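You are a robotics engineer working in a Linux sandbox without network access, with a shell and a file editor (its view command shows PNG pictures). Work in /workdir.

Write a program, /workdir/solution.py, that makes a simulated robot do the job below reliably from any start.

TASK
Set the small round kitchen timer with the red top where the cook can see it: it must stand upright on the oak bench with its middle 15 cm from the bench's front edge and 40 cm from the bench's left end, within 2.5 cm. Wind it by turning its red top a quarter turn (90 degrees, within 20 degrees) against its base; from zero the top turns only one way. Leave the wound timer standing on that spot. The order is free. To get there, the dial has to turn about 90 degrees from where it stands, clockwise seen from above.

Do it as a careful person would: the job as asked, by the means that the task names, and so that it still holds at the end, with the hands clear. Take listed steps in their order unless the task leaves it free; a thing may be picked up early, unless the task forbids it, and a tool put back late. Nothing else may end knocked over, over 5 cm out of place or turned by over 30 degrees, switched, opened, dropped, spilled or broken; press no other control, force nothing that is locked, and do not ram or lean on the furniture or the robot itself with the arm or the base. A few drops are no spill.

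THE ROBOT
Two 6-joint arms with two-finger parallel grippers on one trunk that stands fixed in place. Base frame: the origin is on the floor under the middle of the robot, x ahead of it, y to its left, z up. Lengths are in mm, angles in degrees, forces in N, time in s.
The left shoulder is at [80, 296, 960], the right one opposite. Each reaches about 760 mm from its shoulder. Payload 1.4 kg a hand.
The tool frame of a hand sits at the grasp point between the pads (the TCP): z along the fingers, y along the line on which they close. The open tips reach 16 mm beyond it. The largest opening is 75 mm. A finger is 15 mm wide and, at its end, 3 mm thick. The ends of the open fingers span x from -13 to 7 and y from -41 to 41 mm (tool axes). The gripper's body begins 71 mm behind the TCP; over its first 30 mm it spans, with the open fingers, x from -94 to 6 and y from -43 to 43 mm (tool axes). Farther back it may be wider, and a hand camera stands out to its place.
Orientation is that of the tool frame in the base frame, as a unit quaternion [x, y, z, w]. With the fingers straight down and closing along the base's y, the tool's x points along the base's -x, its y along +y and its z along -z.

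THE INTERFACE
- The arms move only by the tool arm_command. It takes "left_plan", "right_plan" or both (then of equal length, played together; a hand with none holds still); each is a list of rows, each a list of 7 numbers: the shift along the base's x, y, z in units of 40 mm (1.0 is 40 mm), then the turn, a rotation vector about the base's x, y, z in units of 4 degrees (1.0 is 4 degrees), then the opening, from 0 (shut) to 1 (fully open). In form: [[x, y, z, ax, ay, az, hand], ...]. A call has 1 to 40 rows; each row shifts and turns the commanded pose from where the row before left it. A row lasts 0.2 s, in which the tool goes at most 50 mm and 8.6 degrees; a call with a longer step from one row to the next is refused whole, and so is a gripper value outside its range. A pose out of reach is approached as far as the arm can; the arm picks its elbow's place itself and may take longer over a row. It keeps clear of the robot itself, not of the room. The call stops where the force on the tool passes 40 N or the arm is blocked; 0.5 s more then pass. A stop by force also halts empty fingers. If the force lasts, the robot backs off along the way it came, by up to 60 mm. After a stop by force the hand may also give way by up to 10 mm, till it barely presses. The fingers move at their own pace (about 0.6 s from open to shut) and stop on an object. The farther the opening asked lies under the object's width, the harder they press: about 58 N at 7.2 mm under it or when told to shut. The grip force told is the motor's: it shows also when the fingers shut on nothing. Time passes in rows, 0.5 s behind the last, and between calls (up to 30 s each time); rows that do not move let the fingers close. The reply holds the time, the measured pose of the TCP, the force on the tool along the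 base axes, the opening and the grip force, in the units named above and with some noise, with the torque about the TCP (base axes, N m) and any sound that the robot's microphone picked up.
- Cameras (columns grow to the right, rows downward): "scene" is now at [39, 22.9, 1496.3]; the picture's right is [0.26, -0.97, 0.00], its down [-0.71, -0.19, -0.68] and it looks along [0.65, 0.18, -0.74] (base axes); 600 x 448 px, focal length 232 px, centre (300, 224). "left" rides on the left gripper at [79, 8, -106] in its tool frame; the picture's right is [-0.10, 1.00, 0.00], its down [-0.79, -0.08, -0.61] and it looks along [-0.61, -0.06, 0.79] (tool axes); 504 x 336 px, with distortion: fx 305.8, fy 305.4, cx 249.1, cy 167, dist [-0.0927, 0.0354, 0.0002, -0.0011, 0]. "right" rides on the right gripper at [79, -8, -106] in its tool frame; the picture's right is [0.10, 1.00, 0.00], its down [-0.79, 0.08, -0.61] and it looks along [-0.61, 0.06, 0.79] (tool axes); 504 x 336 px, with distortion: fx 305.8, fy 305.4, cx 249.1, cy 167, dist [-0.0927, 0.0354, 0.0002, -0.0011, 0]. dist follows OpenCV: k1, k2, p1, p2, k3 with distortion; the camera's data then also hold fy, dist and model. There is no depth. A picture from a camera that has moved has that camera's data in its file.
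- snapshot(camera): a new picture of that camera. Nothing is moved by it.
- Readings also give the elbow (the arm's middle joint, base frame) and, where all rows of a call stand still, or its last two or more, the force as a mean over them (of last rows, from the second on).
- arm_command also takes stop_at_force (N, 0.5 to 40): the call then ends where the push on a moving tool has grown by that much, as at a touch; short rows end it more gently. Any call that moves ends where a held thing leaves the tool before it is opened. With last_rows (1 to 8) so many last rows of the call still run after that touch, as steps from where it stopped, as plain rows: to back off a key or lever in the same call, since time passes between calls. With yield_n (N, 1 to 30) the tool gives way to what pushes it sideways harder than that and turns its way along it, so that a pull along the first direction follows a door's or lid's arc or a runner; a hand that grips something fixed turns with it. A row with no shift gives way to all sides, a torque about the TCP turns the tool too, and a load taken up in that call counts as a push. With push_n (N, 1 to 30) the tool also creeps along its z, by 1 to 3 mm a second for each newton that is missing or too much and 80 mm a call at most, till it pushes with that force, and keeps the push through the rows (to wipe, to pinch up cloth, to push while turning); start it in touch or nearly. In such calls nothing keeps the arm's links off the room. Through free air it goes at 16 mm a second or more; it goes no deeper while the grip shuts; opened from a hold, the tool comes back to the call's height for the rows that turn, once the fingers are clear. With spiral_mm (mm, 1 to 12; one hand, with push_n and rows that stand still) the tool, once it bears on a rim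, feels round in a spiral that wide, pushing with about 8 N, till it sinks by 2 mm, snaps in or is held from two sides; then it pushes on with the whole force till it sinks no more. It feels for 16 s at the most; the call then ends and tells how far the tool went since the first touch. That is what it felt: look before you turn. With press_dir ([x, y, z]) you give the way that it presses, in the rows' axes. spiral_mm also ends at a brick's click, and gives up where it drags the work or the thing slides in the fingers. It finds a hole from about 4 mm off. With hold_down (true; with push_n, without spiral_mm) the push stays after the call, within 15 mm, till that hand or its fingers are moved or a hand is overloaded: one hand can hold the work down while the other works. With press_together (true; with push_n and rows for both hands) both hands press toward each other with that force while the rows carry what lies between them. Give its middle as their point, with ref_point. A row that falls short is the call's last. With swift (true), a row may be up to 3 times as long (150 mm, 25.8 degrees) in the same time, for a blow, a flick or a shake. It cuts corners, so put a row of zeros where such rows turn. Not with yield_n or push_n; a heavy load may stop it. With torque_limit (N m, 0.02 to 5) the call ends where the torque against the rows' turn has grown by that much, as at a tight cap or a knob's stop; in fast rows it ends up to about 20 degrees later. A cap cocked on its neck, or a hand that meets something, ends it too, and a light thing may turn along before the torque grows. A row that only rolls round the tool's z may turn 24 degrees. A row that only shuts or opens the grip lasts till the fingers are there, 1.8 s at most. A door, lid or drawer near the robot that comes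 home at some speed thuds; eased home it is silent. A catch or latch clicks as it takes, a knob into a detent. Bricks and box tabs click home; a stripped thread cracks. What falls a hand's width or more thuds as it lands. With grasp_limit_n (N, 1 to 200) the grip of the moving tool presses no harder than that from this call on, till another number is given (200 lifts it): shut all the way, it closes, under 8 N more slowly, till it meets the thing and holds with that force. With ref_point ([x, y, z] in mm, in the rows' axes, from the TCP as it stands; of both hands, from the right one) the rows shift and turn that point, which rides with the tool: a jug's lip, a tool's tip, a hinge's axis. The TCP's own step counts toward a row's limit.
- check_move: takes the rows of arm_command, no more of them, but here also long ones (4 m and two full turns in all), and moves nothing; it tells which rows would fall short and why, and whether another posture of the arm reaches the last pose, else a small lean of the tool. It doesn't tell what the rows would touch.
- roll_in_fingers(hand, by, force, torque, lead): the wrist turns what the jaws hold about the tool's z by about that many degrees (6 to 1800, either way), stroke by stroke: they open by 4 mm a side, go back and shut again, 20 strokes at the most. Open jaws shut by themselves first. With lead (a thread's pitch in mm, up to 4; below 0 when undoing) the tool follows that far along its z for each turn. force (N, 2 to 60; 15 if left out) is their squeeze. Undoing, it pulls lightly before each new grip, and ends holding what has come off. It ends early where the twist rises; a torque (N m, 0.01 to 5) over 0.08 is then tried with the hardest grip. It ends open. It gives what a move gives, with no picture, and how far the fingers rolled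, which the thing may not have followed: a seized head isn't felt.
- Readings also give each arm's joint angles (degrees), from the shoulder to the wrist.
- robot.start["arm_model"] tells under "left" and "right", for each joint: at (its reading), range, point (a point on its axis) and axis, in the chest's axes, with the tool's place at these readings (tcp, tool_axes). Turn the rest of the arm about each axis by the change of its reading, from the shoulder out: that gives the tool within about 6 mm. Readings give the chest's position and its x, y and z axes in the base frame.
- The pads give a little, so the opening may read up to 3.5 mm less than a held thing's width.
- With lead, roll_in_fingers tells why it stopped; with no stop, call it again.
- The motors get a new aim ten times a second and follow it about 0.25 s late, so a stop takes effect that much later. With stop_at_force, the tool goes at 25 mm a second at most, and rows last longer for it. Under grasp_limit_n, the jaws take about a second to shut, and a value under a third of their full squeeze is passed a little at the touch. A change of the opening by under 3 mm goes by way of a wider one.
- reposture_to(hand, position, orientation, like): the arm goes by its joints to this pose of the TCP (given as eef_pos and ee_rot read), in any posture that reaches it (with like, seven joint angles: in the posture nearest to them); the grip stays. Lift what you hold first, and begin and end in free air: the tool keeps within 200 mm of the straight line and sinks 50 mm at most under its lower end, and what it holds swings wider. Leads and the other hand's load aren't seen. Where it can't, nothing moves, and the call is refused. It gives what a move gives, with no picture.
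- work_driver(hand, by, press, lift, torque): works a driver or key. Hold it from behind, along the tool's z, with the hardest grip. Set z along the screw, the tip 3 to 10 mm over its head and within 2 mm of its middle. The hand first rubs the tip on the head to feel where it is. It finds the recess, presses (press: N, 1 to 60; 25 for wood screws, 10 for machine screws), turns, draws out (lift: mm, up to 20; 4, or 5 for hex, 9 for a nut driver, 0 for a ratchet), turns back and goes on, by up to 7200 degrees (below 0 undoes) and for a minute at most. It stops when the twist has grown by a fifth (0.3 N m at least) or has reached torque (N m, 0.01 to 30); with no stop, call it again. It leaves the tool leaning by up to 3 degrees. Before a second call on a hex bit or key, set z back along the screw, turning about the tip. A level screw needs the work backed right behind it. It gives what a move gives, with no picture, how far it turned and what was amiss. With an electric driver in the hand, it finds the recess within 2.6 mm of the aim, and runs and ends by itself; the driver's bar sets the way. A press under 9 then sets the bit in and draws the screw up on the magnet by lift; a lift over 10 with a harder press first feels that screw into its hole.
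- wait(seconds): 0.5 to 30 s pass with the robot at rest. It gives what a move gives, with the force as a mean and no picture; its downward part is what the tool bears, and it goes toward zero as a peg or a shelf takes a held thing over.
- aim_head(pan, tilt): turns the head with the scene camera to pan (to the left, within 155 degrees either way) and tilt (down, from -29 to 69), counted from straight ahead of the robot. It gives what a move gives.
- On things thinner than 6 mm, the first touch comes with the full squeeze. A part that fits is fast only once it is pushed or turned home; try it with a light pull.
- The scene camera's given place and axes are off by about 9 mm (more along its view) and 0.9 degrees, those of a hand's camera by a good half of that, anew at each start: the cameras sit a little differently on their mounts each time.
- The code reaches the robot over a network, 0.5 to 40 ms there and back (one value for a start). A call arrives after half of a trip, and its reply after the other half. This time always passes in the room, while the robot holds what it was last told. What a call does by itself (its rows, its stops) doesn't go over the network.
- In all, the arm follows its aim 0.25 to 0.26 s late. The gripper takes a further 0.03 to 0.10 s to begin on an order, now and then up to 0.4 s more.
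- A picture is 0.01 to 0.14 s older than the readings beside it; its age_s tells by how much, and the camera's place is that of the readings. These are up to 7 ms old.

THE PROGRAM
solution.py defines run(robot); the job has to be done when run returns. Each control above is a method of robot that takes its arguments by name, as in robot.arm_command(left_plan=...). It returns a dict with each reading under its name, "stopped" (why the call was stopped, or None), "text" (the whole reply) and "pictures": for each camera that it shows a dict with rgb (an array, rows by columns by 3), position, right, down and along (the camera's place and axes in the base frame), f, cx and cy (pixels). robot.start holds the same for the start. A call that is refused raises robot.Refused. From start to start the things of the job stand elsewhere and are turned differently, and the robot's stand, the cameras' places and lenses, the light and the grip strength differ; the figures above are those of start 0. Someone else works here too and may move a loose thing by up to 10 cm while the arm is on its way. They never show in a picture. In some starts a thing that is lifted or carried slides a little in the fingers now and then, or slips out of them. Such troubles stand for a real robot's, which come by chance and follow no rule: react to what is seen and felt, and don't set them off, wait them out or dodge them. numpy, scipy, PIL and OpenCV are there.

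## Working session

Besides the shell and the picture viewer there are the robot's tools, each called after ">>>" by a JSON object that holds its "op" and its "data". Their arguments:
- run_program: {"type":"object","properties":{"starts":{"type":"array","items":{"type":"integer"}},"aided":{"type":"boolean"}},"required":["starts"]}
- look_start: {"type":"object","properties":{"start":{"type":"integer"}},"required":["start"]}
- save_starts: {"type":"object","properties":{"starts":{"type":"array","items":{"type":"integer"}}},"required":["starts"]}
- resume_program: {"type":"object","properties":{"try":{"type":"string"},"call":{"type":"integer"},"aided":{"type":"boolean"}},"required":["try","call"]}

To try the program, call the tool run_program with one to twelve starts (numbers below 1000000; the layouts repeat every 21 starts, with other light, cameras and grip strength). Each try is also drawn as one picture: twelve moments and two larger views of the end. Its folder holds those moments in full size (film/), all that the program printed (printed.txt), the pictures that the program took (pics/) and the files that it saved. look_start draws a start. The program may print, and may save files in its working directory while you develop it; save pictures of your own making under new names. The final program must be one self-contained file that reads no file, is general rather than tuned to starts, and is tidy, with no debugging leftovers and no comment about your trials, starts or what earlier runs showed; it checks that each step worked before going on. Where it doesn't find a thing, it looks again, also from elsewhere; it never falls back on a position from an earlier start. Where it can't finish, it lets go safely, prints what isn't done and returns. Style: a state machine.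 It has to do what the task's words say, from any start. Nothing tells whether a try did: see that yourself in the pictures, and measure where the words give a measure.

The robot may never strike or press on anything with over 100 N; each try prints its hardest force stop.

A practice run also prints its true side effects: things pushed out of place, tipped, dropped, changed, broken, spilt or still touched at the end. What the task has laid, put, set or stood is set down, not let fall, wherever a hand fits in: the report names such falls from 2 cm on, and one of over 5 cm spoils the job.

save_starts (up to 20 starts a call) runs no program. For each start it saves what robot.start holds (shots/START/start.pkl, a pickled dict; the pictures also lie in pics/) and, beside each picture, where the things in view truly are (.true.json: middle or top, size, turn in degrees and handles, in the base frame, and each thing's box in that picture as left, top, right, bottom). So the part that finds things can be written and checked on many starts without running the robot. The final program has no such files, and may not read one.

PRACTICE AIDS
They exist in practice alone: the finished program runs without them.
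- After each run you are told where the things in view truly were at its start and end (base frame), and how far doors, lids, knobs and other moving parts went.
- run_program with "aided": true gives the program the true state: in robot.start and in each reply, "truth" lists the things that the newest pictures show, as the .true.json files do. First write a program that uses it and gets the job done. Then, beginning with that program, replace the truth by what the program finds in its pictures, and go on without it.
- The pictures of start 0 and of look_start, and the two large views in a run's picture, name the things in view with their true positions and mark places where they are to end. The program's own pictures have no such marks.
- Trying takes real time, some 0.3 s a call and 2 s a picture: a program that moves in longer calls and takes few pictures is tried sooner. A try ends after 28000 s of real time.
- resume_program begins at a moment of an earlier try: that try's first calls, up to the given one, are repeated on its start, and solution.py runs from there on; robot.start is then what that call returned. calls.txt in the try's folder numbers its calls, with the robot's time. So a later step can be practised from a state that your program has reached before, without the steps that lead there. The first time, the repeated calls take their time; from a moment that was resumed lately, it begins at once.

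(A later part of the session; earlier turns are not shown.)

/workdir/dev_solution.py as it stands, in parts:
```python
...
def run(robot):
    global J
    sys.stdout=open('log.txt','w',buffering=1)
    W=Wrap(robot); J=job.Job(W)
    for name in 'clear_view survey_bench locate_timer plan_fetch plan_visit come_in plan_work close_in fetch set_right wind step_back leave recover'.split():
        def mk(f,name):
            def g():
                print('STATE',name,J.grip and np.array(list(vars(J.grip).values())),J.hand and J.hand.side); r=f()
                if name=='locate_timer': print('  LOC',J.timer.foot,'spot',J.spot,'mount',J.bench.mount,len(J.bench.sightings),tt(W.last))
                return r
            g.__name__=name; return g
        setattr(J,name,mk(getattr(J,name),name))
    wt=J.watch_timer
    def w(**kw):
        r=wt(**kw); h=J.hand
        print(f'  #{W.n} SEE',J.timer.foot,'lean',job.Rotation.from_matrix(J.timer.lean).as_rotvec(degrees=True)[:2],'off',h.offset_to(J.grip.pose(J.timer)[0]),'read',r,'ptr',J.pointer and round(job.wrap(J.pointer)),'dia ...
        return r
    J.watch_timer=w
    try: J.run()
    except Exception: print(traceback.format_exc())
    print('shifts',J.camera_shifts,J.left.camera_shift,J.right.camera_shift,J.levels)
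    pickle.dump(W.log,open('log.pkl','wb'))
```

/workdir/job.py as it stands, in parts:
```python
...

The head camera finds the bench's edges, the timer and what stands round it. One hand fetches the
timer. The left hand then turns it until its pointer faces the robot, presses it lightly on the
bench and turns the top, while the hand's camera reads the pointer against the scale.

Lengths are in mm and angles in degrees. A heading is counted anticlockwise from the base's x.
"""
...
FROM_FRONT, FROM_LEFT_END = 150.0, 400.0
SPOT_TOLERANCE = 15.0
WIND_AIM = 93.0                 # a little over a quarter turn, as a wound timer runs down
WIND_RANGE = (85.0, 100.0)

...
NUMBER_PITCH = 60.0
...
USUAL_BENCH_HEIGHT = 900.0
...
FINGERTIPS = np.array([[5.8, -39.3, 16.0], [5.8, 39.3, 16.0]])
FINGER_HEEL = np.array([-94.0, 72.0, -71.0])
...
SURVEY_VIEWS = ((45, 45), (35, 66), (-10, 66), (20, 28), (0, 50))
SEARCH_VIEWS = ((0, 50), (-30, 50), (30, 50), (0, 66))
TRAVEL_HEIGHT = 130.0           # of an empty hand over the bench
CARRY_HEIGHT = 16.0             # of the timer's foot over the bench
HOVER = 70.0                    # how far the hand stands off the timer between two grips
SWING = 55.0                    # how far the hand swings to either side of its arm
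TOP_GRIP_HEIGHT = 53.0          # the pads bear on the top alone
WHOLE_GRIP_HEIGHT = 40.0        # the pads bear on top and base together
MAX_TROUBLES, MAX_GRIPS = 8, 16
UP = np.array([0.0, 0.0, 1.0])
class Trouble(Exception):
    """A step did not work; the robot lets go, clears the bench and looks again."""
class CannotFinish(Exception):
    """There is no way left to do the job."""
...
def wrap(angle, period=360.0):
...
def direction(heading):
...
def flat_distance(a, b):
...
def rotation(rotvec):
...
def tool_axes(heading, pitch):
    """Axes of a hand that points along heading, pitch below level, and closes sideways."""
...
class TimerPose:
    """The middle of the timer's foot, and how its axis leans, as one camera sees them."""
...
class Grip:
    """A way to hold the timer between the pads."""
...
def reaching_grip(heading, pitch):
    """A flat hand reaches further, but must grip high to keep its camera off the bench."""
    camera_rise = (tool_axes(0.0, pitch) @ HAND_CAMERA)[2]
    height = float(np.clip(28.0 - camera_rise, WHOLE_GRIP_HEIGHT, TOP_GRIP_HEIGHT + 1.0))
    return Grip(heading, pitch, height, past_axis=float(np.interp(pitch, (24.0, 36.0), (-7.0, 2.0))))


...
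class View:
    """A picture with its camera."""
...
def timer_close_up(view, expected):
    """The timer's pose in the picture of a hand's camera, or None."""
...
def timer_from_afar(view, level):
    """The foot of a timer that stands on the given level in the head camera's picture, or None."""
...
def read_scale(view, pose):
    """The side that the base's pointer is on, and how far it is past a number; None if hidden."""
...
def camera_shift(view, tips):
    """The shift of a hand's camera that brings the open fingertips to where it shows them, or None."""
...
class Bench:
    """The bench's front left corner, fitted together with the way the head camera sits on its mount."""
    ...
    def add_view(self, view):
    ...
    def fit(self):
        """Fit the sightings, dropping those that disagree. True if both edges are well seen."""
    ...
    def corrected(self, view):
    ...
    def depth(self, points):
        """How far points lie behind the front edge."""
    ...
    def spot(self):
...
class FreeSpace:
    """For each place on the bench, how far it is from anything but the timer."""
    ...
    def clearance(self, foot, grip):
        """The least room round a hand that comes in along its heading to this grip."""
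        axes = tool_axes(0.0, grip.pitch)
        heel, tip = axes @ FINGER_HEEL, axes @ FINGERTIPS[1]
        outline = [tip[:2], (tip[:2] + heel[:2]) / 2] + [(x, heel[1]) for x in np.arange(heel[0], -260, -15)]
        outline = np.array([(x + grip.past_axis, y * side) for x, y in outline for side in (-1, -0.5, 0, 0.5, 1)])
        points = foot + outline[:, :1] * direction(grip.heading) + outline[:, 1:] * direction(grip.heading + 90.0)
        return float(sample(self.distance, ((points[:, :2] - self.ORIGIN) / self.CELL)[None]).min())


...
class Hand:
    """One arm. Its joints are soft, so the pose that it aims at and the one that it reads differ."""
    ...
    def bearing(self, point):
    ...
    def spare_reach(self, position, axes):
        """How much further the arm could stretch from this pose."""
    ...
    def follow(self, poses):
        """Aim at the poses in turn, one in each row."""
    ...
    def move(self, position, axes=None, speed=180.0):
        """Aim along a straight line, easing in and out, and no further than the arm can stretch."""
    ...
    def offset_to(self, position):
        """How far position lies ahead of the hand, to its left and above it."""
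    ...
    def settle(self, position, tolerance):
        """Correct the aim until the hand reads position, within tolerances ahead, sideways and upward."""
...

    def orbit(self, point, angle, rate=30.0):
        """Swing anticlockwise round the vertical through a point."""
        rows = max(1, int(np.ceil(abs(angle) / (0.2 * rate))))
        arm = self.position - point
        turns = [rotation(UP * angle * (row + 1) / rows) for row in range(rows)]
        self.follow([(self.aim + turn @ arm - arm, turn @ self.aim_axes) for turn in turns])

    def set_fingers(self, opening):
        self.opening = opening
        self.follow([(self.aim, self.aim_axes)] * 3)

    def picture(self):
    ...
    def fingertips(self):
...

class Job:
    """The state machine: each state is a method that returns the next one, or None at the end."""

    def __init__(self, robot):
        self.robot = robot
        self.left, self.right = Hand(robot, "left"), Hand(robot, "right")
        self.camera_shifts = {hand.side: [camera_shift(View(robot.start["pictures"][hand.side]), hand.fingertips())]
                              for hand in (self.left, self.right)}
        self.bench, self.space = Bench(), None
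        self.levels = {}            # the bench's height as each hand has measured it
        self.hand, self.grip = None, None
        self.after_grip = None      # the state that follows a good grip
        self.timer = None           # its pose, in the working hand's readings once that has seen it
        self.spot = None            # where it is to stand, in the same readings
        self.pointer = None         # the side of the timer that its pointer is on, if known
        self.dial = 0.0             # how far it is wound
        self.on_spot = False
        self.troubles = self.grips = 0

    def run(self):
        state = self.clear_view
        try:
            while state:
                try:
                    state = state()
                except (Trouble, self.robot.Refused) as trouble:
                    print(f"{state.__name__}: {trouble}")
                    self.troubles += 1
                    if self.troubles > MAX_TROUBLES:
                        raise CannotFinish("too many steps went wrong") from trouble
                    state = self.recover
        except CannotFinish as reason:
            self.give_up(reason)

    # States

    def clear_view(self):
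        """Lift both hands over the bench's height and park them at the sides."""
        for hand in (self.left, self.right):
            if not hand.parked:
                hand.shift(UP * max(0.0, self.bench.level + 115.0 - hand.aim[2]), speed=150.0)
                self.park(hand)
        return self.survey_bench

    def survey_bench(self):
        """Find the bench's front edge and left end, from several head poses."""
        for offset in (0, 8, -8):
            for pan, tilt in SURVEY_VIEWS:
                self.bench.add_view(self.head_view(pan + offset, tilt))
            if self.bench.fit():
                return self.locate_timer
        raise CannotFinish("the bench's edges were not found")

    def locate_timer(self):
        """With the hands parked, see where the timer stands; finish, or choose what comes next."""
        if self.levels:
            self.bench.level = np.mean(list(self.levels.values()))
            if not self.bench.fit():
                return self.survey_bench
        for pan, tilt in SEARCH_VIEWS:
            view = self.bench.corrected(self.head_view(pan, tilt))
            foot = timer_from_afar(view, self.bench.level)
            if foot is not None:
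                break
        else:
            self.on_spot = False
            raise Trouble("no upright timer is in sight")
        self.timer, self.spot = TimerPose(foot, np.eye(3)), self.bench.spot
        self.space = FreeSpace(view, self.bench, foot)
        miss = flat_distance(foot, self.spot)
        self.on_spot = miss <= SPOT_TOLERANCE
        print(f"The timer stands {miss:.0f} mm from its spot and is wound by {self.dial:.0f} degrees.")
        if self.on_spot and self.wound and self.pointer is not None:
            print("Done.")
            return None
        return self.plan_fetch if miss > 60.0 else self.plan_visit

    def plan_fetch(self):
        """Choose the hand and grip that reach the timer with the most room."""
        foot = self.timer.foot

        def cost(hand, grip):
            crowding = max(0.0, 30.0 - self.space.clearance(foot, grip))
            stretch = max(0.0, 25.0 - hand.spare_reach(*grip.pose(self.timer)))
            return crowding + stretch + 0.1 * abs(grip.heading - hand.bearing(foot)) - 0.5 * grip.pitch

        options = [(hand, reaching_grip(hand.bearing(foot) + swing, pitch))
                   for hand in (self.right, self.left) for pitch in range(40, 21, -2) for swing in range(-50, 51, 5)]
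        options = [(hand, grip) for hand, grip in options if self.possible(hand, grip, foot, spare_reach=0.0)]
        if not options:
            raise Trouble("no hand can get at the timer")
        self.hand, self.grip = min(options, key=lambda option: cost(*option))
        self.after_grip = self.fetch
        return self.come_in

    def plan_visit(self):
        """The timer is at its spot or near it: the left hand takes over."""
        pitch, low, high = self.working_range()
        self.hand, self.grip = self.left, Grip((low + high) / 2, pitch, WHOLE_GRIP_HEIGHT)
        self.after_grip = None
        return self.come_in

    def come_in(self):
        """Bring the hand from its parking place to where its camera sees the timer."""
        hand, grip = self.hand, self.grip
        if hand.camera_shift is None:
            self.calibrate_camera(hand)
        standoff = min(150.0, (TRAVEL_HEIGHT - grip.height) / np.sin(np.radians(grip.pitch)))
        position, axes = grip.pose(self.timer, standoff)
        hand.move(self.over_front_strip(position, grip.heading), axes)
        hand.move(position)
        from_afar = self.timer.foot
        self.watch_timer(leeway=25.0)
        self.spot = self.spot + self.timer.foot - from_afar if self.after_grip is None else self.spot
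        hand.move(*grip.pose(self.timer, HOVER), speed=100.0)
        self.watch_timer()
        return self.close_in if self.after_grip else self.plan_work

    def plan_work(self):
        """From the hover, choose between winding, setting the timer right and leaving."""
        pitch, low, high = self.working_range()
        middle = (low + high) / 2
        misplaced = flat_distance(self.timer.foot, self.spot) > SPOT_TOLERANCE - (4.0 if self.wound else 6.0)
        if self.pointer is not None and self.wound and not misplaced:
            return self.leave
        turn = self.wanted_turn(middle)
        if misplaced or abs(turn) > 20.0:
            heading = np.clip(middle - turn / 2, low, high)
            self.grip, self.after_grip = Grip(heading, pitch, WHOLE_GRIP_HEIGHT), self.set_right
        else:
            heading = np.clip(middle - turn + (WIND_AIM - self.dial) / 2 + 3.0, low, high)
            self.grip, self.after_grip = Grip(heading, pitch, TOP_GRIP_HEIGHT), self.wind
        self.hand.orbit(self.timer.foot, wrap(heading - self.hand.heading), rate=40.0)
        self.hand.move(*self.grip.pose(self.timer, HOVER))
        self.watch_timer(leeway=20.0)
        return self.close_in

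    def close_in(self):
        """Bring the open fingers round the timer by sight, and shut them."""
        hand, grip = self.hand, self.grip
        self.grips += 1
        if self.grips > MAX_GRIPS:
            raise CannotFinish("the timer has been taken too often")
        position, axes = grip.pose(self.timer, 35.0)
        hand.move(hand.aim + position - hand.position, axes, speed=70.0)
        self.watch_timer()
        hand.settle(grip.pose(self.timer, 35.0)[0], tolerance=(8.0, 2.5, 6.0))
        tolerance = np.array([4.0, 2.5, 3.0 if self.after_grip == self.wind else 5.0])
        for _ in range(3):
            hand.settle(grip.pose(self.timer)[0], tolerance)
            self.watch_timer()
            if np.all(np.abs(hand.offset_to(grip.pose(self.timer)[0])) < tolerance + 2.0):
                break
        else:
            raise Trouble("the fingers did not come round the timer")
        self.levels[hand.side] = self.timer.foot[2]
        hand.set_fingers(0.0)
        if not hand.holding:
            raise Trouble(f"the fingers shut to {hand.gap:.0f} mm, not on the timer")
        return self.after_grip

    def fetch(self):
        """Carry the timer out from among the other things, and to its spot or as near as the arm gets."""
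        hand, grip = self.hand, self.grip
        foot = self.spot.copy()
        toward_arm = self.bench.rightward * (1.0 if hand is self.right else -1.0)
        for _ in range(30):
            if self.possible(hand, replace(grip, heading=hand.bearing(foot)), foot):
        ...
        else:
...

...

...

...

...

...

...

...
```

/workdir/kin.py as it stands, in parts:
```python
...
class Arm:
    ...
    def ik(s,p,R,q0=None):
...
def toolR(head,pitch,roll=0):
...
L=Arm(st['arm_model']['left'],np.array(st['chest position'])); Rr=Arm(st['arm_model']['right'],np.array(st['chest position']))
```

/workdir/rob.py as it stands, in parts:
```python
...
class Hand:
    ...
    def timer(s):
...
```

```bash
cd /workdir && cp job.py job_v1.py && python3 - <<'E'
s=open('job.py').read()
def rep(a,b,n=1):
    global s
    assert s.count(a)==n,(a,s.count(a)); s=s.replace(a,b)
rep('''The head camera finds the bench's edges, the timer and what stands round it. One hand fetches the
timer. The left hand then turns it until its pointer faces the robot, presses it lightly on the
bench and turns the top, while the hand's camera reads the pointer against the scale.
''','''The head camera finds the bench's edges, the timer and what stands round it. One hand fetches the
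timer to a free place near the left arm. There the left hand presses it lightly on the bench, so
that its base stays put, and turns the top while the hand's camera reads the pointer against the
scale. Last, the timer is set on its spot, and the head camera checks where it stands.
''')
rep('SPOT_TOLERANCE = 15.0','SPOT_TOLERANCE = 12.0')
rep('WIND_AIM = 93.0 ','WIND_AIM = 95.0 ')
rep('''WIND_RANGE = (85.0, 100.0)''','''WIND_RANGE = (80.0, 102.0)''')
rep('''SWING = 55.0                    # how far the hand swings to either side of its arm
TOP_GRIP_HEIGHT = 53.0          # the pads bear on the top alone
''','''WORK_DEPTH, WORK_RADIUS = 85.0, 420.0   # the timer is wound this far from the bench's edge and the arm
WORK_PITCH = 75.0               # puts the wrist right over the timer, so that pressing does not bend it
SWING = 100.0                   # how far the hand turns to either side of its arm
PRESS_DEPTHS = (14.0, 22.0, 30.0)       # how far below its place the soft arm aims, to press the timer down
TOP_GRIP_HEIGHT = 58.0          # the pads bear on the top alone
''')
rep('TOP_GRIP_HEIGHT + 1.0','BAND_TOP + 4.0')
rep('''np.arange(heel[0], -260, -15)]''','''np.arange(heel[0], wrist, -15.0)]''')
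rep('''        heel, tip = axes @ FINGER_HEEL, axes @ FINGERTIPS[1]
''','''        heel, tip, wrist = axes @ FINGER_HEEL, axes @ FINGERTIPS[1], -120.0 - 180.0 * axes[0, 2]
''')
a=s.index('    def orbit('); b=s.index('    def set_fingers(')
s=s[:a]+'''    def orbit(self, timer, angle, rate=35.0):
        """Swing anticlockwise round the timer's axis."""
        rows = max(1, int(np.ceil(abs(angle) / (0.2 * rate))))
        arm = self.position - timer.foot
        turns = [rotation(timer.lean @ UP * angle * (row + 1) / rows) for row in range(rows)]
        self.follow([(self.aim + turn @ arm - arm, turn @ self.aim_axes) for turn in turns])

'''+s[b:]
a=s.index('class Job:')
s=s[:a]+'''class Job:
    """The state machine: each state is a method that returns the next one, or None at the end."""

    def __init__(self, robot):
        self.robot = robot
        self.left, self.right = Hand(robot, "left"), Hand(robot, "right")
        self.camera_shifts = {hand.side: [camera_shift(View(robot.start["pictures"][hand.side]), hand.fingertips())]
                              for hand in (self.left, self.right)}
        self.bench, self.space = Bench(), None
        self.levels = {}            # the bench's height as each hand has measured it
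        self.hand, self.grip = None, None
        self.after_grip = None      # the state that follows a good grip
        self.located = None         # the timer's foot as the head camera last saw it
        self.destination = None     # where it is to go next, in the head camera's terms
        self.timer = None           # its pose, in the working hand's readings once that has seen it
        self.pointer = None         # the side of the timer that its pointer is on, if known
        self.dial = 0.0             # how far it is wound
        self.dial_read = False      # the scale has been read since the top was last turned
        self.on_spot = False
        self.troubles = self.grips = 0

    def run(self):
        state = self.clear_view
        try:
            while state:
                try:
                    state = state()
                except (Trouble, self.robot.Refused) as trouble:
                    print(f"{state.__name__}: {trouble}")
                    self.troubles += 1
                    if self.troubles > MAX_TROUBLES:
                        raise CannotFinish("too many steps went wrong") from trouble
                    state = self.recover
        except CannotFinish as reason:
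            self.give_up(reason)

    # States

    def clear_view(self):
        """Lift both hands over the bench's height and park them at the sides."""
        for hand in (self.left, self.right):
            if not hand.parked:
                hand.shift(UP * max(0.0, self.bench.level + 115.0 - hand.aim[2]), speed=150.0)
                self.park(hand)
        return self.survey_bench

    def survey_bench(self):
        """Find the bench's front edge and left end, from several head poses."""
        for offset in (0, 8, -8):
            for pan, tilt in SURVEY_VIEWS:
                self.bench.add_view(self.head_view(pan + offset, tilt))
            if self.bench.fit():
                return self.locate_timer
        raise CannotFinish("the bench's edges were not found")

    def locate_timer(self):
        """With the hands parked, see where the timer stands; finish, or choose what comes next."""
        if self.levels:
            self.bench.level = np.mean([USUAL_BENCH_HEIGHT, *self.levels.values()])
            if not self.bench.fit():
                return self.survey_bench
        self.on_spot = False
        for pan, tilt in SEARCH_VIEWS:
            view = self.bench.corrected(self.head_view(pan, tilt))
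            self.located = timer_from_afar(view, self.bench.level)
            if self.located is not None:
                break
        else:
            raise Trouble("no upright timer is in sight")
        self.timer = TimerPose(self.located, np.eye(3))
        self.space = FreeSpace(view, self.bench, self.located)
        miss = flat_distance(self.located, self.bench.spot)
        self.on_spot = miss <= SPOT_TOLERANCE
        print(f"The timer stands {miss:.0f} mm from its spot and is wound by {self.dial:.0f} degrees.")
        if self.wound and self.on_spot:
            print("Done.")
            return None
        if not self.wound and self.fit_for_winding(self.located, slack=20.0):
            self.hand, self.after_grip = self.left, None
            self.grip = Grip(self.left.bearing(self.located), WORK_PITCH, WHOLE_GRIP_HEIGHT)
            return self.come_in
        self.destination = self.bench.spot if self.wound else self.winding_place()
        return self.plan_fetch

    def plan_fetch(self):
        """Choose the hand and grip that take the timer to its destination with the most room."""
        foot = self.located

        def cost(hand, grip):
            crowding = max(0.0, 30.0 - self.space.clearance(foot, grip))
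            stretch = max(0.0, 25.0 - hand.spare_reach(*grip.pose(self.timer)))
            short = flat_distance(self.landing(hand, grip), self.destination)
            return crowding + stretch + 0.3 * short + 0.1 * abs(grip.heading - hand.bearing(foot)) - 0.5 * grip.pitch

        options = [(hand, reaching_grip(hand.bearing(foot) + swing, pitch)) for hand in (self.right, self.left)
                   for pitch in (55, 50, 45, *range(40, 21, -2)) for swing in range(-50, 51, 5)]
        options = [(hand, grip) for hand, grip in options
                   if hand.spare_reach(*grip.pose(self.timer)) >= 0.0 and self.space.clearance(foot, grip) >= 6.0]
        if not options:
            raise Trouble("no hand can get at the timer")
        self.hand, self.grip = min(options, key=lambda option: cost(*option))
        self.after_grip = self.fetch
        return self.come_in

    def come_in(self):
        """Bring the hand from its parking place to where its camera sees the timer."""
        hand, grip = self.hand, self.grip
        if hand.camera_shift is None:
            self.calibrate_camera(hand)
        standoff = min(150.0, (TRAVEL_HEIGHT - grip.height) / np.sin(np.radians(grip.pitch)))
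        position, axes = grip.pose(self.timer, standoff)
        hand.move(self.over_front_strip(position, grip.heading), axes)
        hand.move(position)
        self.watch_timer(leeway=30.0)
        hand.move(*grip.pose(self.timer, HOVER), speed=100.0)
        self.watch_timer()
        return self.close_in if self.after_grip else self.find_pointer

    def find_pointer(self):
        """Swing the open hand round the timer until its camera can read the scale."""
        middle = self.left.bearing(self.timer.foot)
        for heading in (middle, middle + SWING, middle - SWING):
            if self.pointer is None:
                self.hover_at(replace(self.grip, heading=heading))
        return self.plan_work

    def plan_work(self):
        """From the hover, choose between winding the timer, turning all of it round and leaving."""
        if self.wound or not self.fit_for_winding(self.timer.foot, slack=35.0):
            return self.leave
        middle = self.left.bearing(self.timer.foot)
        turn, stroke = self.turn_to_face(middle), WIND_AIM - self.dial
        if abs(turn) + abs(stroke) / 2 > SWING + 5.0:
            grip, self.after_grip = Grip(middle - turn / 2, WORK_PITCH, WHOLE_GRIP_HEIGHT), self.turn_round
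        else:
            heading = middle + np.clip(stroke / 2 - turn, -SWING, SWING)
            grip, self.after_grip = Grip(heading, WORK_PITCH, TOP_GRIP_HEIGHT), self.wind
        self.hover_at(grip)
        return self.close_in

    def close_in(self):
        """Bring the open fingers round the timer by sight, and shut them."""
        hand, grip = self.hand, self.grip
        self.grips += 1
        if self.grips > MAX_GRIPS:
            raise CannotFinish("the timer has been taken too often")
        position, axes = grip.pose(self.timer, 35.0)
        hand.move(hand.aim + position - hand.position, axes, speed=70.0)
        self.watch_timer()
        hand.settle(grip.pose(self.timer, 35.0)[0], tolerance=(8.0, 2.5, 6.0))
        tolerance = np.array([4.0, 2.5, 2.0 if self.after_grip == self.wind else 5.0])
        for _ in range(3):
            hand.settle(grip.pose(self.timer)[0], tolerance)
            self.watch_timer()
            if np.all(np.abs(hand.offset_to(grip.pose(self.timer)[0])) < tolerance + 1.5):
                break
        else:
            raise Trouble("the fingers did not come round the timer")
        self.levels[hand.side] = self.timer.foot[2]
        hand.set_fingers(0.0)
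        if not hand.holding:
            raise Trouble(f"the fingers shut to {hand.gap:.0f} mm, not on the timer")
        return self.after_grip

    def fetch(self):
        """Carry the timer out from among the other things, to its destination or as near as the arm gets."""
        hand, grip = self.hand, self.grip
        landing = self.landing(hand, grip)
        route = [(self.timer.foot + landing - self.located, grip.heading)]
        if flat_distance(landing, self.located) > 150.0:
            ahead = direction(grip.heading)
            way_out = np.clip((self.bench.depth(self.located) - FROM_FRONT) / (ahead @ self.bench.inward), 0.0, 260.0)
            route = [(self.timer.foot - way_out * ahead, grip.heading), (route[0][0], hand.bearing(landing))]
        self.carry(route)
        return self.leave

    def turn_round(self):
        """Lift the timer a little and set it down again with its pointer toward the robot."""
        turn = self.turn_to_face(self.left.bearing(self.timer.foot))
        self.carry([(self.timer.foot, self.grip.heading + turn)])
        return self.step_back

    def wind(self):
        """Press the timer lightly on the bench and turn its top in steps, reading the scale after each."""
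        hand = self.hand
        middle = hand.bearing(self.timer.foot)
        if not self.watch_timer():
            raise Trouble("the pointer is not to be seen")
        depths = list(PRESS_DEPTHS)
        pressed = depths.pop(0)
        hand.shift(-UP * pressed)
        for _ in range(12):
            swung = wrap(hand.heading - middle)
            turn = np.clip(np.clip(WIND_AIM - self.dial, -24.0, 24.0), swung - SWING - 5.0, swung + SWING + 5.0)
            if abs(turn) < 2.5:
                break
            before, self.dial_read = self.dial, False
            self.dial += turn / 2
            hand.orbit(self.timer, -turn, rate=20.0)
            if not self.watch_timer(leeway=15.0):
                break
            if abs(turn) > 8.0 and (self.dial - before) / turn < 0.5:
                if not depths:
                    break
                hand.shift(-UP * (depths[0] - pressed))
                pressed = depths.pop(0)
        hand.shift(UP * (pressed - 4.0))
        hand.set_fingers(1.0)
        return self.step_back

    def step_back(self):
        """Draw the open fingers off the timer and see how it stands."""
        self.back_off(self.hand, HOVER)
        if not self.watch_timer(leeway=20.0):
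            self.pointer = None
        return self.find_pointer

    def leave(self):
        self.withdraw(self.hand)
        self.pointer = None
        return self.locate_timer

    def recover(self):
        """Let go safely and clear the bench, to start again from what can be seen."""
        self.pointer = None
        if self.bench.corner is None:
            return self.clear_view
        for hand in (self.left, self.right):
            self.let_go(hand)
            self.withdraw(hand)
        return self.locate_timer

    def give_up(self, reason):
        for hand in (self.left, self.right) if self.bench.corner is not None else ():
            for step in (self.let_go, self.withdraw):
                try:
                    step(hand)
                except (Trouble, self.robot.Refused) as trouble:
                    print(f"{step.__name__}: {trouble}")
        print(f"Not finished: {reason}.")
        if not self.on_spot:
            print("The timer is not known to stand on its spot.")
        if not self.wound:
            print(f"The timer is not wound by a quarter turn; it was last read at {self.dial:.0f} degrees.")

    # Looking

    def head_view(self, pan, tilt):
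        self.robot.aim_head(pan=pan, tilt=tilt)
        return View(self.robot.snapshot(camera="scene")["pictures"]["scene"])

    def calibrate_camera(self, hand):
        """Find how the hand's camera sits, from two pictures of the fingertips that agree."""
        shifts = self.camera_shifts[hand.side]
        for sideways in (0.0, 50.0, -50.0, 100.0):
            position = np.array([0.0, hand.shoulder[1] + sideways, self.bench.level + 110.0])
            position -= self.bench.inward * (self.bench.depth(position) + 10.0)
            hand.move(position, tool_axes(0.0, 75.0))
            shift = camera_shift(hand.picture(), hand.fingertips())
            if shift is not None and any(other is not None and np.linalg.norm(shift - other) < 2.0 for other in shifts):
                hand.camera_shift = shift
                return
            shifts.append(shift)
        raise Trouble(f"the {hand.side} camera does not show the fingertips clearly")

    def watch_timer(self, leeway=10.0):
        """See that the timer stands where it should, and note its pose. True if the scale was read."""
        view = self.hand.view()
        pose = timer_close_up(view, self.timer.foot)
        if pose is None or pose.tilt > 15.0:
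            raise Trouble("the hand's camera shows no upright timer")
        if flat_distance(pose.foot, self.timer.foot) > leeway:
            raise Trouble(f"the timer is {flat_distance(pose.foot, self.timer.foot):.0f} mm from where it was")
        self.timer = pose
        reading = read_scale(view, pose) if np.linalg.norm(pose.foot - view.position) < 250.0 else None
        if reading is not None:
            self.pointer, self.dial_read = reading[0], True
            self.dial += wrap(reading[1] - self.dial, NUMBER_PITCH)
        return reading is not None

    # Planning

    @property
    def wound(self):
        return self.dial_read and WIND_RANGE[0] <= self.dial <= WIND_RANGE[1]

    def fit_for_winding(self, foot, slack=0.0):
        """Whether the left hand can work all round a timer that stands here."""
        headings = self.left.bearing(foot) + np.linspace(-SWING, SWING, 9)
        return (self.bench.depth(foot) >= WORK_DEPTH - slack
                and flat_distance(foot, self.left.shoulder) <= WORK_RADIUS + slack
                and all(self.space.clearance(foot, Grip(h, WORK_PITCH, 0.0)) > 45.0 - slack for h in headings))

    def winding_place(self):
        """The place nearest to the spot that is fit for winding."""
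        places = [self.bench.spot - forward * self.bench.inward - leftward * self.bench.rightward
                  for forward in np.linspace(0.0, FROM_FRONT - WORK_DEPTH - 1.0, 5) for leftward in range(-100, 250, 10)]
        places = [place for place in places if self.fit_for_winding(place)]
        if not places:
            raise Trouble("there is no room to wind the timer")
        return min(places, key=lambda place: flat_distance(place, self.bench.spot))

    def landing(self, hand, grip):
        """The place nearest to the destination, along the bench, that the hand can reach in this grip."""
        foot = self.destination
        for _ in range(30):
            pose = replace(grip, heading=hand.bearing(foot)).pose(TimerPose(foot, np.eye(3)))
            if hand.spare_reach(*pose) >= 20.0:
                break
            foot = foot - 10.0 * np.sign(hand.shoulder[1]) * self.bench.rightward
        return foot

    def turn_to_face(self, heading):
        """The turn that makes the pointer face a hand of this heading; a half turn while it is hidden."""
        return 180.0 if self.pointer is None else wrap(heading + 180.0 - self.pointer)

    def over_front_strip(self, position, heading):
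        """The point at travel height, back along heading from position, that is over the bench's free front."""
        ahead = direction(heading)
        back = np.clip((self.bench.depth(position) - 120.0) / max(0.5, ahead @ self.bench.inward), 0.0, 250.0)
        return np.append((position - back * ahead)[:2], self.bench.level + TRAVEL_HEIGHT)

    # Moving

    def hover_at(self, grip):
        """Swing the open hand round the timer to where it stands off this grip, and look."""
        hand, self.grip = self.hand, grip
        middle = hand.bearing(self.timer.foot)
        hand.orbit(self.timer, grip.heading - middle - wrap(hand.heading - middle))
        hand.move(*grip.pose(self.timer, HOVER))
        self.watch_timer(leeway=20.0)

    def carry(self, route):
        """Take the held timer low over the bench through (foot, heading) pairs, and set it down at the last."""
        hand, start, heading = self.hand, self.timer, self.grip.heading
        self.on_spot = False
        foot_in_tool = hand.axes.T @ (start.foot - hand.position)
        lift = CARRY_HEIGHT
        for foot, next_heading in [(start.foot, heading)] + route:
            parts = int(abs(next_heading - heading) // 100) + 1
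            for heading in np.linspace(heading, next_heading, parts + 1)[1:]:
                axes = start.lean @ tool_axes(heading, self.grip.pitch)
                resting = np.append(foot[:2], start.foot[2]) - axes @ foot_in_tool
                hand.move(resting + lift * UP, axes, speed=120.0)
                for _ in range(3):
                    if hand.holding and hand.position[2] - resting[2] < 7.0:
                        lift += 5.0
                        hand.shift(5.0 * UP)
                if not hand.holding:
                    raise Trouble("the timer has slipped out of the fingers")
        self.timer = TimerPose(hand.position + hand.axes @ foot_in_tool, start.lean)
        self.watch_timer(leeway=25.0)
        hand.shift((foot - self.timer.foot) * [1, 1, 0])
        self.set_down(hand, hand.position[2] - (self.timer.foot[2] - start.foot[2]))
        self.timer = TimerPose(np.append(foot[:2], start.foot[2]), start.lean)

    def set_down(self, hand, resting_height):
        """Lower the held timer until the bench stops it, and open the fingers."""
        hand.shift(UP * min(0.0, resting_height - hand.aim[2]), speed=40.0)
        for _ in range(10):
            before = hand.position[2]
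            hand.shift(-4.0 * UP)
            if before - hand.position[2] < 1.2 and hand.aim[2] < hand.position[2] - 8.0:
                break
        hand.shift(4.0 * UP)
        hand.set_fingers(1.0)

    def let_go(self, hand):
        if hand.holding:
            self.set_down(hand, self.levels.get(hand.side, self.bench.level) + self.grip.height)
        elif hand.opening < 1.0:
            hand.set_fingers(1.0)

    def back_off(self, hand, distance):
        """Draw the hand back along its fingers, taking up the arm's sag."""
        hand.move(hand.position - distance * hand.axes[:, 2] + 6.0 * UP, speed=100.0)

    def withdraw(self, hand):
        """Back out the way the hand came in, and park it."""
        if hand.parked:
            return
        below_travel = self.bench.level + TRAVEL_HEIGHT - hand.position[2]
        if below_travel > 30.0:
            self.back_off(hand, min(HOVER + 20.0, below_travel))
        hand.move(self.over_front_strip(hand.position, hand.heading))
        if abs(wrap(hand.heading - hand.bearing(hand.position))) > 60.0:
            hand.move(hand.aim, tool_axes(hand.bearing(hand.position), WORK_PITCH))
        self.park(hand)

    def park(self, hand):
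        heading = np.sign(hand.shoulder[1]) * 60.0
        position = hand.shoulder + 260.0 * direction(heading)
        hand.move(np.append(position[:2], self.bench.level + TRAVEL_HEIGHT + 10.0), tool_axes(heading, 70.0))
        hand.parked = True


def run(robot):
    Job(robot).run()
'''
open('job.py','w').write(s)
d=open('dev_solution.py').read()
d=d.replace("plan_visit come_in plan_work close_in fetch set_right wind","come_in find_pointer plan_work close_in fetch turn_round wind")
d=d.replace("'spot',J.spot,","'spot',J.bench.spot,'dest',J.destination,")
open('dev_solution.py','w').write(d)
E
cp dev_solution.py solution.py; python3 -c "import job"
```

```text
(no output)
```

>>> {"op": "run_program", "data": {"starts": [0], "aided": true}}

```text
start 0: the program ran to its end; ended at 136 s after 112 calls; force stops 0; side effects: none; picture: runs/009_start0/film.png
truly, at the start (base frame, mm): kitchen timer middle [646.0, -139.0, 921.0], turned -91.0 degrees; oak bench middle [720.0, -370.0, 887.0], turned -90.0 degrees; dial middle [646.0, -139.0, 952.0], turned to 0.0 degrees (shut 0.0, open 355.0); top drawer middle [567.0, -350.0, 779.0], slid to 0.0 (shut 0.0, open 475.0); second drawer middle [567.0, -350.0, 635.0], slid to 0.0 (shut 0.0, open 475.0); bench cupboard door middle [369.0, 237.0, 510.0], turned to 0.0 degrees (shut 0.0, open 108.0); kettle switch middle [673.0, 303.0, 942.0], turned to 0.0 degrees (shut 0.0, open 14.0); toaster browning dial middle [652.0, 50.0, 942.0], turned to 100.0 degrees (shut 0.0, open 250.0)
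truly, at the end (base frame, mm): kitchen timer middle [502.0, 139.0, 921.0], turned -58.0 degrees; oak bench middle [720.0, -370.0, 887.0], turned -90.0 degrees; dial middle [502.0, 139.0, 952.0], turned to 87.2 degrees (shut 0.0, open 355.0)
truly, parts that move: dial turns from 0 (shut) to 355 (open) degrees: 0 at the start, 0 to 91.1 on the way, 87.2 at the end; top drawer slides from 0 (shut) to 475 (open) mm: 0 at the start, 0 to 0 on the way, 0 at the end; second drawer slides from 0 (shut) to 475 (open) mm: 0 at the start, 0 to 0 on the way, 0 at the end; bench cupboard door turns from 0 (shut) to 108 (open) degrees: 0 at the start, 0 to 0 on the way, 0 at the end; kettle switch turns from 0 (shut) to 14 (open) degrees: 0 at the start, 0 to 0 on the way, 0 at the end; toaster browning dial turns from 0 (shut) to 250 (open) degrees: 100 at the start, 100 to 100 on the way, 100 at the end; pepper mill head turns from 0 (shut) to 360 (open) degrees: -0 at the start, -0 to -0 on the way, -0 at the end; kitchen scale tare button slides from 0 (shut) to 2 (open) mm: -0 at the start, -0 to -0 on the way, -0 at the end
```

```bash
cd /workdir && cut -c1-170 runs/009_start0/log.txt | sed -n '/STATE fetch/,$p' | sed 's/ gap 75.[01]//; s/ rows / r/; s/  */ /g'
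```

```text
STATE fetch [15.3 45. 40. 2. ] right
 #31 37.3 r r1 aim [ 651.6 -136.7 966.6] err [-5.2 -1.5 -6.7] F [-13.9, -4.7, -5.0] gap 60.5 T [640, -139, 932] yaw -91 tilt 2 dial 0 
 #32 40.1 r r11 aim [ 496. -179.3 966.6] err [ -5.5 -2. -12.6] F [6.7, 3.3, -0.2] gap 60.5 T [482, -182, 926] yaw -90 tilt 2 dial 0.1 
 #33 40.8 r r1 aim [ 496. -179.3 971.6] err [ -5.9 -2. -17.2] F [0.5, 1.0, -4.5] gap 60.5 T [482, -183, 926] yaw -90 tilt 2 dial 0.1 
 #34 41.6 r r1 aim [ 496. -179.3 976.6] err [ -6.7 -2.2 -18.5] F [0.4, 1.1, -4.8] gap 60.5 T [481, -183, 930] yaw -90 tilt 2 dial 0.1 
 #35 46.5 r r22 aim [447.4 147.1 976.6] err [-4.6 -7.4 -9.7] F [-5.0, -5.0, -4.2] gap 60.5 T [439, 132, 934] yaw -57 tilt 1 dial 0.3 
 #36 SEE [439.6 138.3 923.7] lean [0.6 2. ] off [-0.9 -0.9 -3.3] read True ptr -146 dial -2.0 
 #37 47.8 r r2 aim [453.7 154.7 976.6] err [-3.7 -6.5 -8.2] F [-6.2, -7.8, -4.5] gap 60.5 T [447, 141, 936] yaw -57 tilt 0 dial 0.3 
 #38 49.4 r r5 aim [453.7 154.7 951.6] err [-0.1 -1.3 2.1] F [0.0, -0.1, 2.0] gap 60.5 T [451, 145, 921] yaw -57 tilt 0 dial 0.1 
 #39 50.1 r r1 aim [453.7 154.7 947.6] err [ 0.2 -1.2 6.2] F [4.0, 4.6, 4.1] gap 60.5 T [451, 146, 921] yaw -57 tilt 0 dial 0 
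 #40 50.8 r r1 aim [453.7 154.7 943.6] err [ 1.2 0.1 10.7] F [7.1, 8.0, 5.7] gap 60.5 T [452, 147, 921] yaw -57 tilt 0 dial -0 
 #41 51.6 r r1 aim [453.7 154.7 947.6] err [ 1.2 -0. 6.4] F [-0.7, 0.0, 0.8] gap 60.5 
 #42 52.9 r r3 aim [453.7 154.7 947.6] err [ 0.6 -0.9 2.8] F [0.5, -0.5, 0.5] gap 74.2 
STATE leave [15.3 45. 40. 2. ] right
 #43 54.9 r r7 aim [ 417.5 110.3 1012. ] err [ 2.6 1.8 -3.4] F [3.7, 5.3, 2.6] gap 74.2 
 #44 55.6 r r1 aim [ 420.1 112.1 1030. ] err [-0.1 -0.8 5. ] F [-4.3, -4.4, -2.9] gap 74.2 
 #45 62.1 r r30 aim [ 190. -525.3 1040. ] err [ 0.3 3.4 -0.8] F [-0.8, 4.6, -5.0] gap 74.2 
STATE locate_timer [15.3 45. 40. 2. ] right
The timer stands 41 mm from its spot and is wound by -2 degrees.
 LOC [450.5 148.3 903.4] spot [491.2 141.3 903.4] dest [445.2 144.2 900. ] mount [ 6. 3.9 1.9 -0.3 0.2 0.4] 10 
STATE come_in [-21.2 75. 40. 3. ] left
 #48 66.9 l r12 aim [ 331.3 299.7 1013.4] err [-3.4 3.4 -0.8] F [-1.2, 1.3, -0.5] 
 #50 69.1 l r8 aim [ 430.8 155.9 1033.4] err [-0.9 3.4 1.6] F [-8.3, 2.8, -5.9] 
 #51 69.8 l r1 aim [ 430.8 155.9 1033.4] err [-0.8 3.4 1.6] F [-4.0, 2.7, -3.6] 
 #52 SEE [447.6 146.5 898.5] lean [-0.7 2.8] off [ 25.6 -4.7 -96.6] read True ptr -148 dial 1.1 
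 #53 71.1 l r3 aim [ 438.7 153.3 1006.6] err [-2.1 0.7 5.9] F [-1.4, 0.6, 0.2] 
 #54 SEE [449.6 148.6 899.4] lean [-0.9 2.6] off [ 18.5 0.8 -73.3] read True ptr -148 dial 1.2 
STATE find_pointer [-21.2 75. 40. 3. ] left
STATE plan_work [-21.2 75. 40. 3. ] left
 #55 73.6 l r15 aim [ 456.3 131.2 1006.2] err [-13. 6.6 1.9] F [-2.1, 2.4, -0.4] ['left hand out of reach, approached as far as the arm can: row 9 (
 #56 74.5 l r9 aim [ 445.3 138.7 1025.2] err [ -1.8 -0.6 -20.3] F [1.8, 0.5, 0.3] ['left hand out of reach, approached as far as the arm can: row 2 (row
 #57 SEE [447.1 150.5 900.3] lean [-0.4 3.3] off [ 15.6 7.9 -46.8] read True ptr -149 dial -0.3 
STATE close_in [78.8 75. 58. 3. ] left
 #58 75.8 l r9 aim [451.2 145.2 992. ] err [-8.1 -6.5 9.1] F [4.3, -1.4, 1.2] ['left hand out of reach, approached as far as the arm can: row 3 (row 3: j
 #59 SEE [447.3 151.3 900.5] lean [-0.3 3.3] off [ 16.6 6.3 -42.8] read True ptr -149 dial -0.6 
 #60 77.1 l r3 aim [451.2 146. 992.2] err [-2. -0.8 2.3] F [2.2, -1.7, 2.5] 
 #61 79.0 l r7 aim [453.2 155.3 956.1] err [-2.9 -0.8 -1.6] F [3.6, -1.2, 1.0] 
 #62 79.8 l r1 aim [453.2 155.3 959.9] err [-2.7 -0.7 -2.7] F [-2.0, 0.7, -1.9] 
 #63 SEE [449.7 152.4 901.4] lean [-0.6 3.3] off [ 3.2 -1.1 2. ] read True ptr -149 dial -0.4 
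 #64 81.2 l r3 aim [453.2 155.3 959.9] err [-1.9 -0.9 -1.4] F [1.6, -0.9, -0.1] gap 60.2 T [451, 149, 921] yaw -57 tilt 0 dial 0 
STATE wind [78.8 75. 58. 3. ] left
 #65 SEE [448.4 153.9 901.5] lean [-0.5 3.2] off [2.7 1.6 0.9] read True ptr -148 dial -0.3 
 #66 82.3 l r2 aim [453.2 155.3 945.9] err [-3.2 -0.2 12.2] F [3.2, -1.8, 6.4] gap 60.2 T [450, 149, 922] yaw -57 tilt 1 dial 0.1 
 #67 84.1 l r6 aim [453.6 155.9 945.9] err [-2.4 -0.9 12.2] F [2.1, -2.1, 5.8] gap 60.2 T [450, 149, 922] yaw -58 tilt 1 dial 22.3 
 #68 SEE [449.1 153.6 901.2] lean [-1.3 2.1] off [1.5 2.5 0.9] read True ptr -150 dial 21.6 
 #69 86.0 l r6 aim [453.6 155.9 945.9] err [-1.6 -1.4 12. ] F [4.6, -2.6, 7.0] gap 60.2 T [450, 149, 922] yaw -58 tilt 1 dial 45.9 
 #70 SEE [449.7 152.9 901.2] lean [-1.2 1.8] off [-0.2 2.6 1.1] read True ptr -149 dial 46.4 
 #71 87.9 l r6 aim [453.7 155.6 945.9] err [-1. -1.5 12.2] F [-1.3, -0.7, 1.9] gap 60.2 T [450, 149, 922] yaw -58 tilt 1 dial 69.7 
 #72 SEE [450.4 151.7 901.2] lean [-1.4 1.4] off [-1.2 1.5 1. ] read True ptr -146 dial 73.6 
 #73 89.8 l r6 aim [454.1 155.2 945.9] err [-1.5 -2.3 12.4] F [-0.9, 0.0, 4.2] gap 60.2 T [450, 149, 922] yaw -58 tilt 2 dial 91.1 
 #74 SEE [450.6 150.8 901.5] lean [-1.4 0.7] off [-2.2 0.9 1.1] read False ptr -146 dial 84.3 
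 #75 90.8 l r2 aim [454.1 155.2 955.9] err [-1. -2. 2.4] F [-6.1, 1.6, 0.1] gap 60.2 T [450, 150, 922] yaw -58 tilt 1 dial 91.1 
 #76 92.2 l r3 aim [454.1 155.2 955.9] err [-0.9 -0.7 2.4] F [-1.7, 0.2, -0.8] T [450, 150, 921] yaw -58 tilt 0 dial 90.8 
STATE step_back [78.8 75. 58. 3. ] left
 #77 94.1 l r7 aim [ 444.3 170.1 1032. ] err [-2.6 -0.2 0.3] F [-4.6, 1.3, -3.5] T [450, 150, 921] yaw -58 tilt 0 dial 90.6 
 #78 SEE [445.9 148.5 900.4] lean [-1.3 2.6] off [ 17.9 -5.1 -74.1] read False ptr -146 dial 84.3 
STATE find_pointer [78.8 75. 58. 3. ] left
 #79 95.8 l r5 aim [ 436.6 162.7 1032.5] err [-0.9 2.1 -3.2] F [1.2, 0.3, -0.1] T [450, 150, 921] yaw -58 tilt 0 dial 90.5 
 #80 96.5 l r1 aim [ 437.5 156.9 1026.3] err [-0.5 3. -0.6] F [8.5, -2.1, 4.2] T [450, 150, 921] yaw -58 tilt 0 dial 90.4 
 #81 SEE [444.7 148.8 899.8] lean [-1. 2.9] off [ 16.6 -5.7 -68.1] read True ptr -150 dial 91.8 
STATE plan_work [-21.4 75. 58. 3. ] left
STATE leave [-21.4 75. 58. 3. ] left
 #82 97.4 l r1 aim [ 437. 159.9 1033.4] err [-2.6 1.6 -5.3] F [-0.3, 0.1, -2.1] T [450, 150, 921] yaw -58 tilt 0 dial 90.3 
 #83 102.0 l r20 aim [ 190. 525.1 1043.4] err [-2.6 -1.6 -0.1] F [-0.5, -2.5, -3.6] T [450, 150, 921] yaw -58 tilt 0 dial 89.9 
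STATE locate_timer [-21.4 75. 58. 3. ] left
The timer stands 44 mm from its spot and is wound by 92 degrees.
 LOC [448.2 150.9 902.7] spot [491.6 141.9 902.7] dest [491.6 141.9 902.7] mount [ 6. 3.9 2. -0.3 0.2 0.4] 10 T [450, 150, 921] yaw -58 tilt 0 dial 89.7
STATE plan_fetch [-21.4 75. 58. 3. ] left
STATE come_in [-21. 55. 40. 2.] left
 #86 108.9 l r18 aim [ 391.2 172.8 1032.7] err [-4.7 4.7 -1.8] F [-2.6, 2.2, -2.4] T [450, 150, 921] yaw -58 tilt 0 dial 89.2 
 #87 109.6 l r1 aim [ 391.2 172.8 1032.7] err [-4.8 4.7 -1.8] F [-2.3, 0.9, -1.6] T [450, 150, 921] yaw -58 tilt 0 dial 89.1 
 #88 SEE [447.1 147.9 893.5] lean [0.6 2.7] off [ 71.1 -7. -97.6] read False ptr None dial 91.8 
 #89 111.1 l r4 aim [416.1 160.5 992.5] err [-2.7 4.6 1.9] F [-4.2, 1.1, -1.5] T [450, 150, 921] yaw -58 tilt 0 dial 89 
 #90 SEE [448.4 149.6 895.2] lean [0.7 2.9] off [ 42.3 -2.2 -59.4] read True ptr -150 dial 90.2 
STATE close_in [-21. 55. 40. 2.] left
 #91 112.7 l r5 aim [437.8 150.6 962.8] err [-1. 3.2 5.4] F [-0.7, 0.9, 1.2] T [450, 150, 921] yaw -58 tilt 0 dial 88.8 
 #92 SEE [449.7 151. 896.8] lean [0.8 3.2] off [ 17.3 2.2 -31.6] read True ptr -150 dial 90.3 
 #93 113.8 l r1 aim [438.6 153. 962.8] err [-2. 1. 4.4] F [-3.4, 3.1, -1.3] T [450, 150, 921] yaw -58 tilt 0 dial 88.7 
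 #94 115.8 l r7 aim [455.8 148.8 932.3] err [-1.9 1.5 5.5] F [-1.0, -0.3, 0.9] T [450, 150, 921] yaw -58 tilt 0 dial 88.5 
 #95 SEE [452.3 153.5 897.6] lean [0.7 2.8] off [ 1.4 2.6 -0.3] read True ptr -149 dial 91.1 
 #96 117.2 l r3 aim [455.8 148.8 932.3] err [-1.8 1.7 5.5] F [-0.8, 0.0, 2.1] gap 61.0 T [449, 147, 921] yaw -58 tilt 0 dial 88.5 
STATE fetch [-21. 55. 40. 2.] left
 #97 118.2 l r2 aim [454.5 150.3 953.8] err [ -9.6 4.4 -11.4] F [-1.7, 0.1, -4.7] gap 61.0 T [438, 151, 925] yaw -59 tilt 3 dial 88.5 
 #98 118.9 l r1 aim [454.5 150.3 958.8] err [ -7.8 3.8 -11.4] F [-1.9, 0.6, -3.4] gap 61.0 T [440, 151, 930] yaw -59 tilt 3 dial 88.5 
 #99 120.0 l r3 aim [497.9 141.2 958.8] err [-8.3 2.8 -4.4] F [-7.0, 1.4, -3.9] gap 61.0 T [483, 140, 937] yaw -58 tilt 2 dial 88.5 
 #100 SEE [485.4 142.5 910.5] lean [2.1 9.8] off [ 5.4 -1.9 -4.8] read True ptr -150 dial 91.0 
 #101 121.4 l r2 aim [508.2 143.1 958.8] err [-8.3 2. -4.1] F [-5.6, 1.8, -3.3] gap 61.0 T [493, 141, 937] yaw -58 tilt 2 dial 88.5 
 #102 122.8 l r4 aim [508.2 143.1 941.8] err [-6.8 2.3 -0.4] F [-0.8, -1.4, -0.5] gap 61.0 T [495, 141, 924] yaw -58 tilt 2 dial 88.4 
 #103 123.5 l r1 aim [508.2 143.1 937.8] err [-5.9 2.4 1.6] F [-0.3, -0.7, 0.4] gap 61.0 T [496, 141, 922] yaw -58 tilt 2 dial 88.4 
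 #104 124.2 l r1 aim [508.2 143.1 933.8] err [-2.7 1.3 4.8] F [1.2, -1.2, 2.6] gap 61.0 T [500, 140, 922] yaw -58 tilt 1 dial 88.4 
 #105 125.0 l r1 aim [508.2 143.1 929.8] err [-0.5 0.5 8.4] F [1.0, -1.9, 3.0] gap 61.0 T [502, 139, 921] yaw -58 tilt 0 dial 88.4 
 #106 125.7 l r1 aim [508.2 143.1 933.8] err [-0.5 0.4 4.5] F [-1.5, 0.5, -0.7] gap 61.0 
 #107 127.1 l r3 aim [508.2 143.1 933.8] err [-0.5 0.4 4.5] F [-2.9, 0.1, 1.2] gap 74.9 T [502, 139, 921] yaw -58 tilt 0 dial 88.1 
STATE leave [-21. 55. 40. 2.] left
 #108 129.2 l r8 aim [ 462.2 160.9 1020. ] err [-0.3 1.1 -7.4] F [0.5, -0.2, -1.4] gap 74.9 T [502, 139, 921] yaw -58 tilt 0 dial 87.9 
 #109 129.9 l r1 aim [ 461.6 162.1 1032.7] err [-0.8 0.8 -4.2] F [4.7, -2.0, 1.8] gap 74.9 T [502, 139, 921] yaw -58 tilt 0 dial 87.8 
 #110 134.6 l r20 aim [ 190. 525.1 1042.7] err [-0.8 -0.1 0.8] F [-0.6, -3.6, -5.2] gap 74.9 T [502, 139, 921] yaw -58 tilt 0 dial 87.4 
STATE locate_timer [-21. 55. 40. 2.] left
The timer stands 10 mm from its spot and is wound by 91 degrees.
Done.
 LOC [501.9 141. 901.5] spot [492.3 142.9 901.5] dest [491.6 141.9 902.7] mount [ 6. 3.8 2.2 -0.3 0.2 0.4] 10 T [502, 139, 921] yaw -58 tilt 0 dial 87.2
shifts {'left': [array([-2.5, -1.1, 2. ])], 'right': [array([-6.9, 0.3, 5. ])]} [-2.8 -1.3 2.4] [-7.1 -0.4 5.1] {'right': np.float64(906.885382294725), 'left': np.fl
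```

```bash
cd /workdir && grep -o "left hand out of reach.*" runs/009_start0/log.txt | cut -c60-; python3 - <<'E'
import numpy as np, kin, job
from kin import L, toolR
for pitch in (75,72,70):
  for r in (380,420,455):
    out=[]
    for h,so in ((40,0),(58,0),(58,70),(40,70)):
        best=None;q=None
        for sw in range(0,121,5):
            R=toolR(sw,pitch); p=np.array([60+r,300,904+h])-so*R[:,2]
            q,e=L.ik(p,R,q)
            if e>0.5 or q[3]>84: break
            best=sw
        out.append(best)
    print(pitch,r,out)
E
ls runs/009_start0/pics | grep left.png | tr '\n' ' '
```

```text
ow 9 (row 9: joint 4 at its end (1 is at the shoulder); short by 2.0 mm and 3.0 degrees)']
ow 2 (row 2: joint 4 at its end (1 is at the shoulder); short by 3.0 mm and 3.0 degrees)']
ow 3 (row 3: joint 4 at its end (1 is at the shoulder); short by 2.0 mm and 6.0 degrees)']
75 380 [115, 110, 55, 70]
75 420 [105, 90, 35, 50]
75 455 [80, 65, None, 25]
72 380 [115, 105, 60, 70]
72 420 [100, 90, 45, 60]
72 455 [80, 70, 25, 45]
70 380 [110, 100, 60, 70]
70 420 [95, 85, 50, 60]
70 455 [80, 75, 40, 50]
000_left.png 057_left.png 061_left.png 063_left.png 067_left.png 069_left.png 074_left.png 076_left.png 079_left.png 082_left.png 084_left.png 086_left.png 091_left.png 094_left.png 104_left.png 106_left.png 108_left.png 112_left.png 117_left.png 
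```

```bash
cd /workdir && python3 - <<'E'
import numpy as np, kin, job
from kin import L, toolR
for pitch in (75,73,70):
  for r in (340,370,400,420,440):
    out=[]
    for h in (40,58,90,100,130):
        best=None;q=None
        for sw in range(0,121,5):
            R=toolR(sw,pitch); p=np.array([60+r,300,904+h])
            q,e=L.ik(p,R,q)
            if e>0.5 or q[3]>86: break
            best=sw
        out.append(best)
    print(pitch,r,out)
E
python3 mont.py 3 1 runs/009_start0/pics/{076,079,082,086,091,094}_left.png
```

```text
75 340 [115, 115, 100, 95, 70]
75 370 [115, 115, 95, 85, 60]
75 400 [115, 105, 80, 70, 40]
75 420 [110, 95, 70, 60, 20]
75 440 [100, 85, 55, 45, None]
73 340 [115, 115, 100, 90, 70]
73 370 [115, 115, 90, 85, 60]
73 400 [115, 105, 80, 75, 50]
73 420 [105, 95, 70, 65, 35]
73 440 [95, 85, 60, 55, 10]
70 340 [110, 110, 95, 90, 70]
70 370 [110, 110, 90, 85, 65]
70 400 [110, 100, 80, 75, 55]
70 420 [100, 90, 75, 70, 50]
70 440 [95, 85, 65, 60, 35]
```

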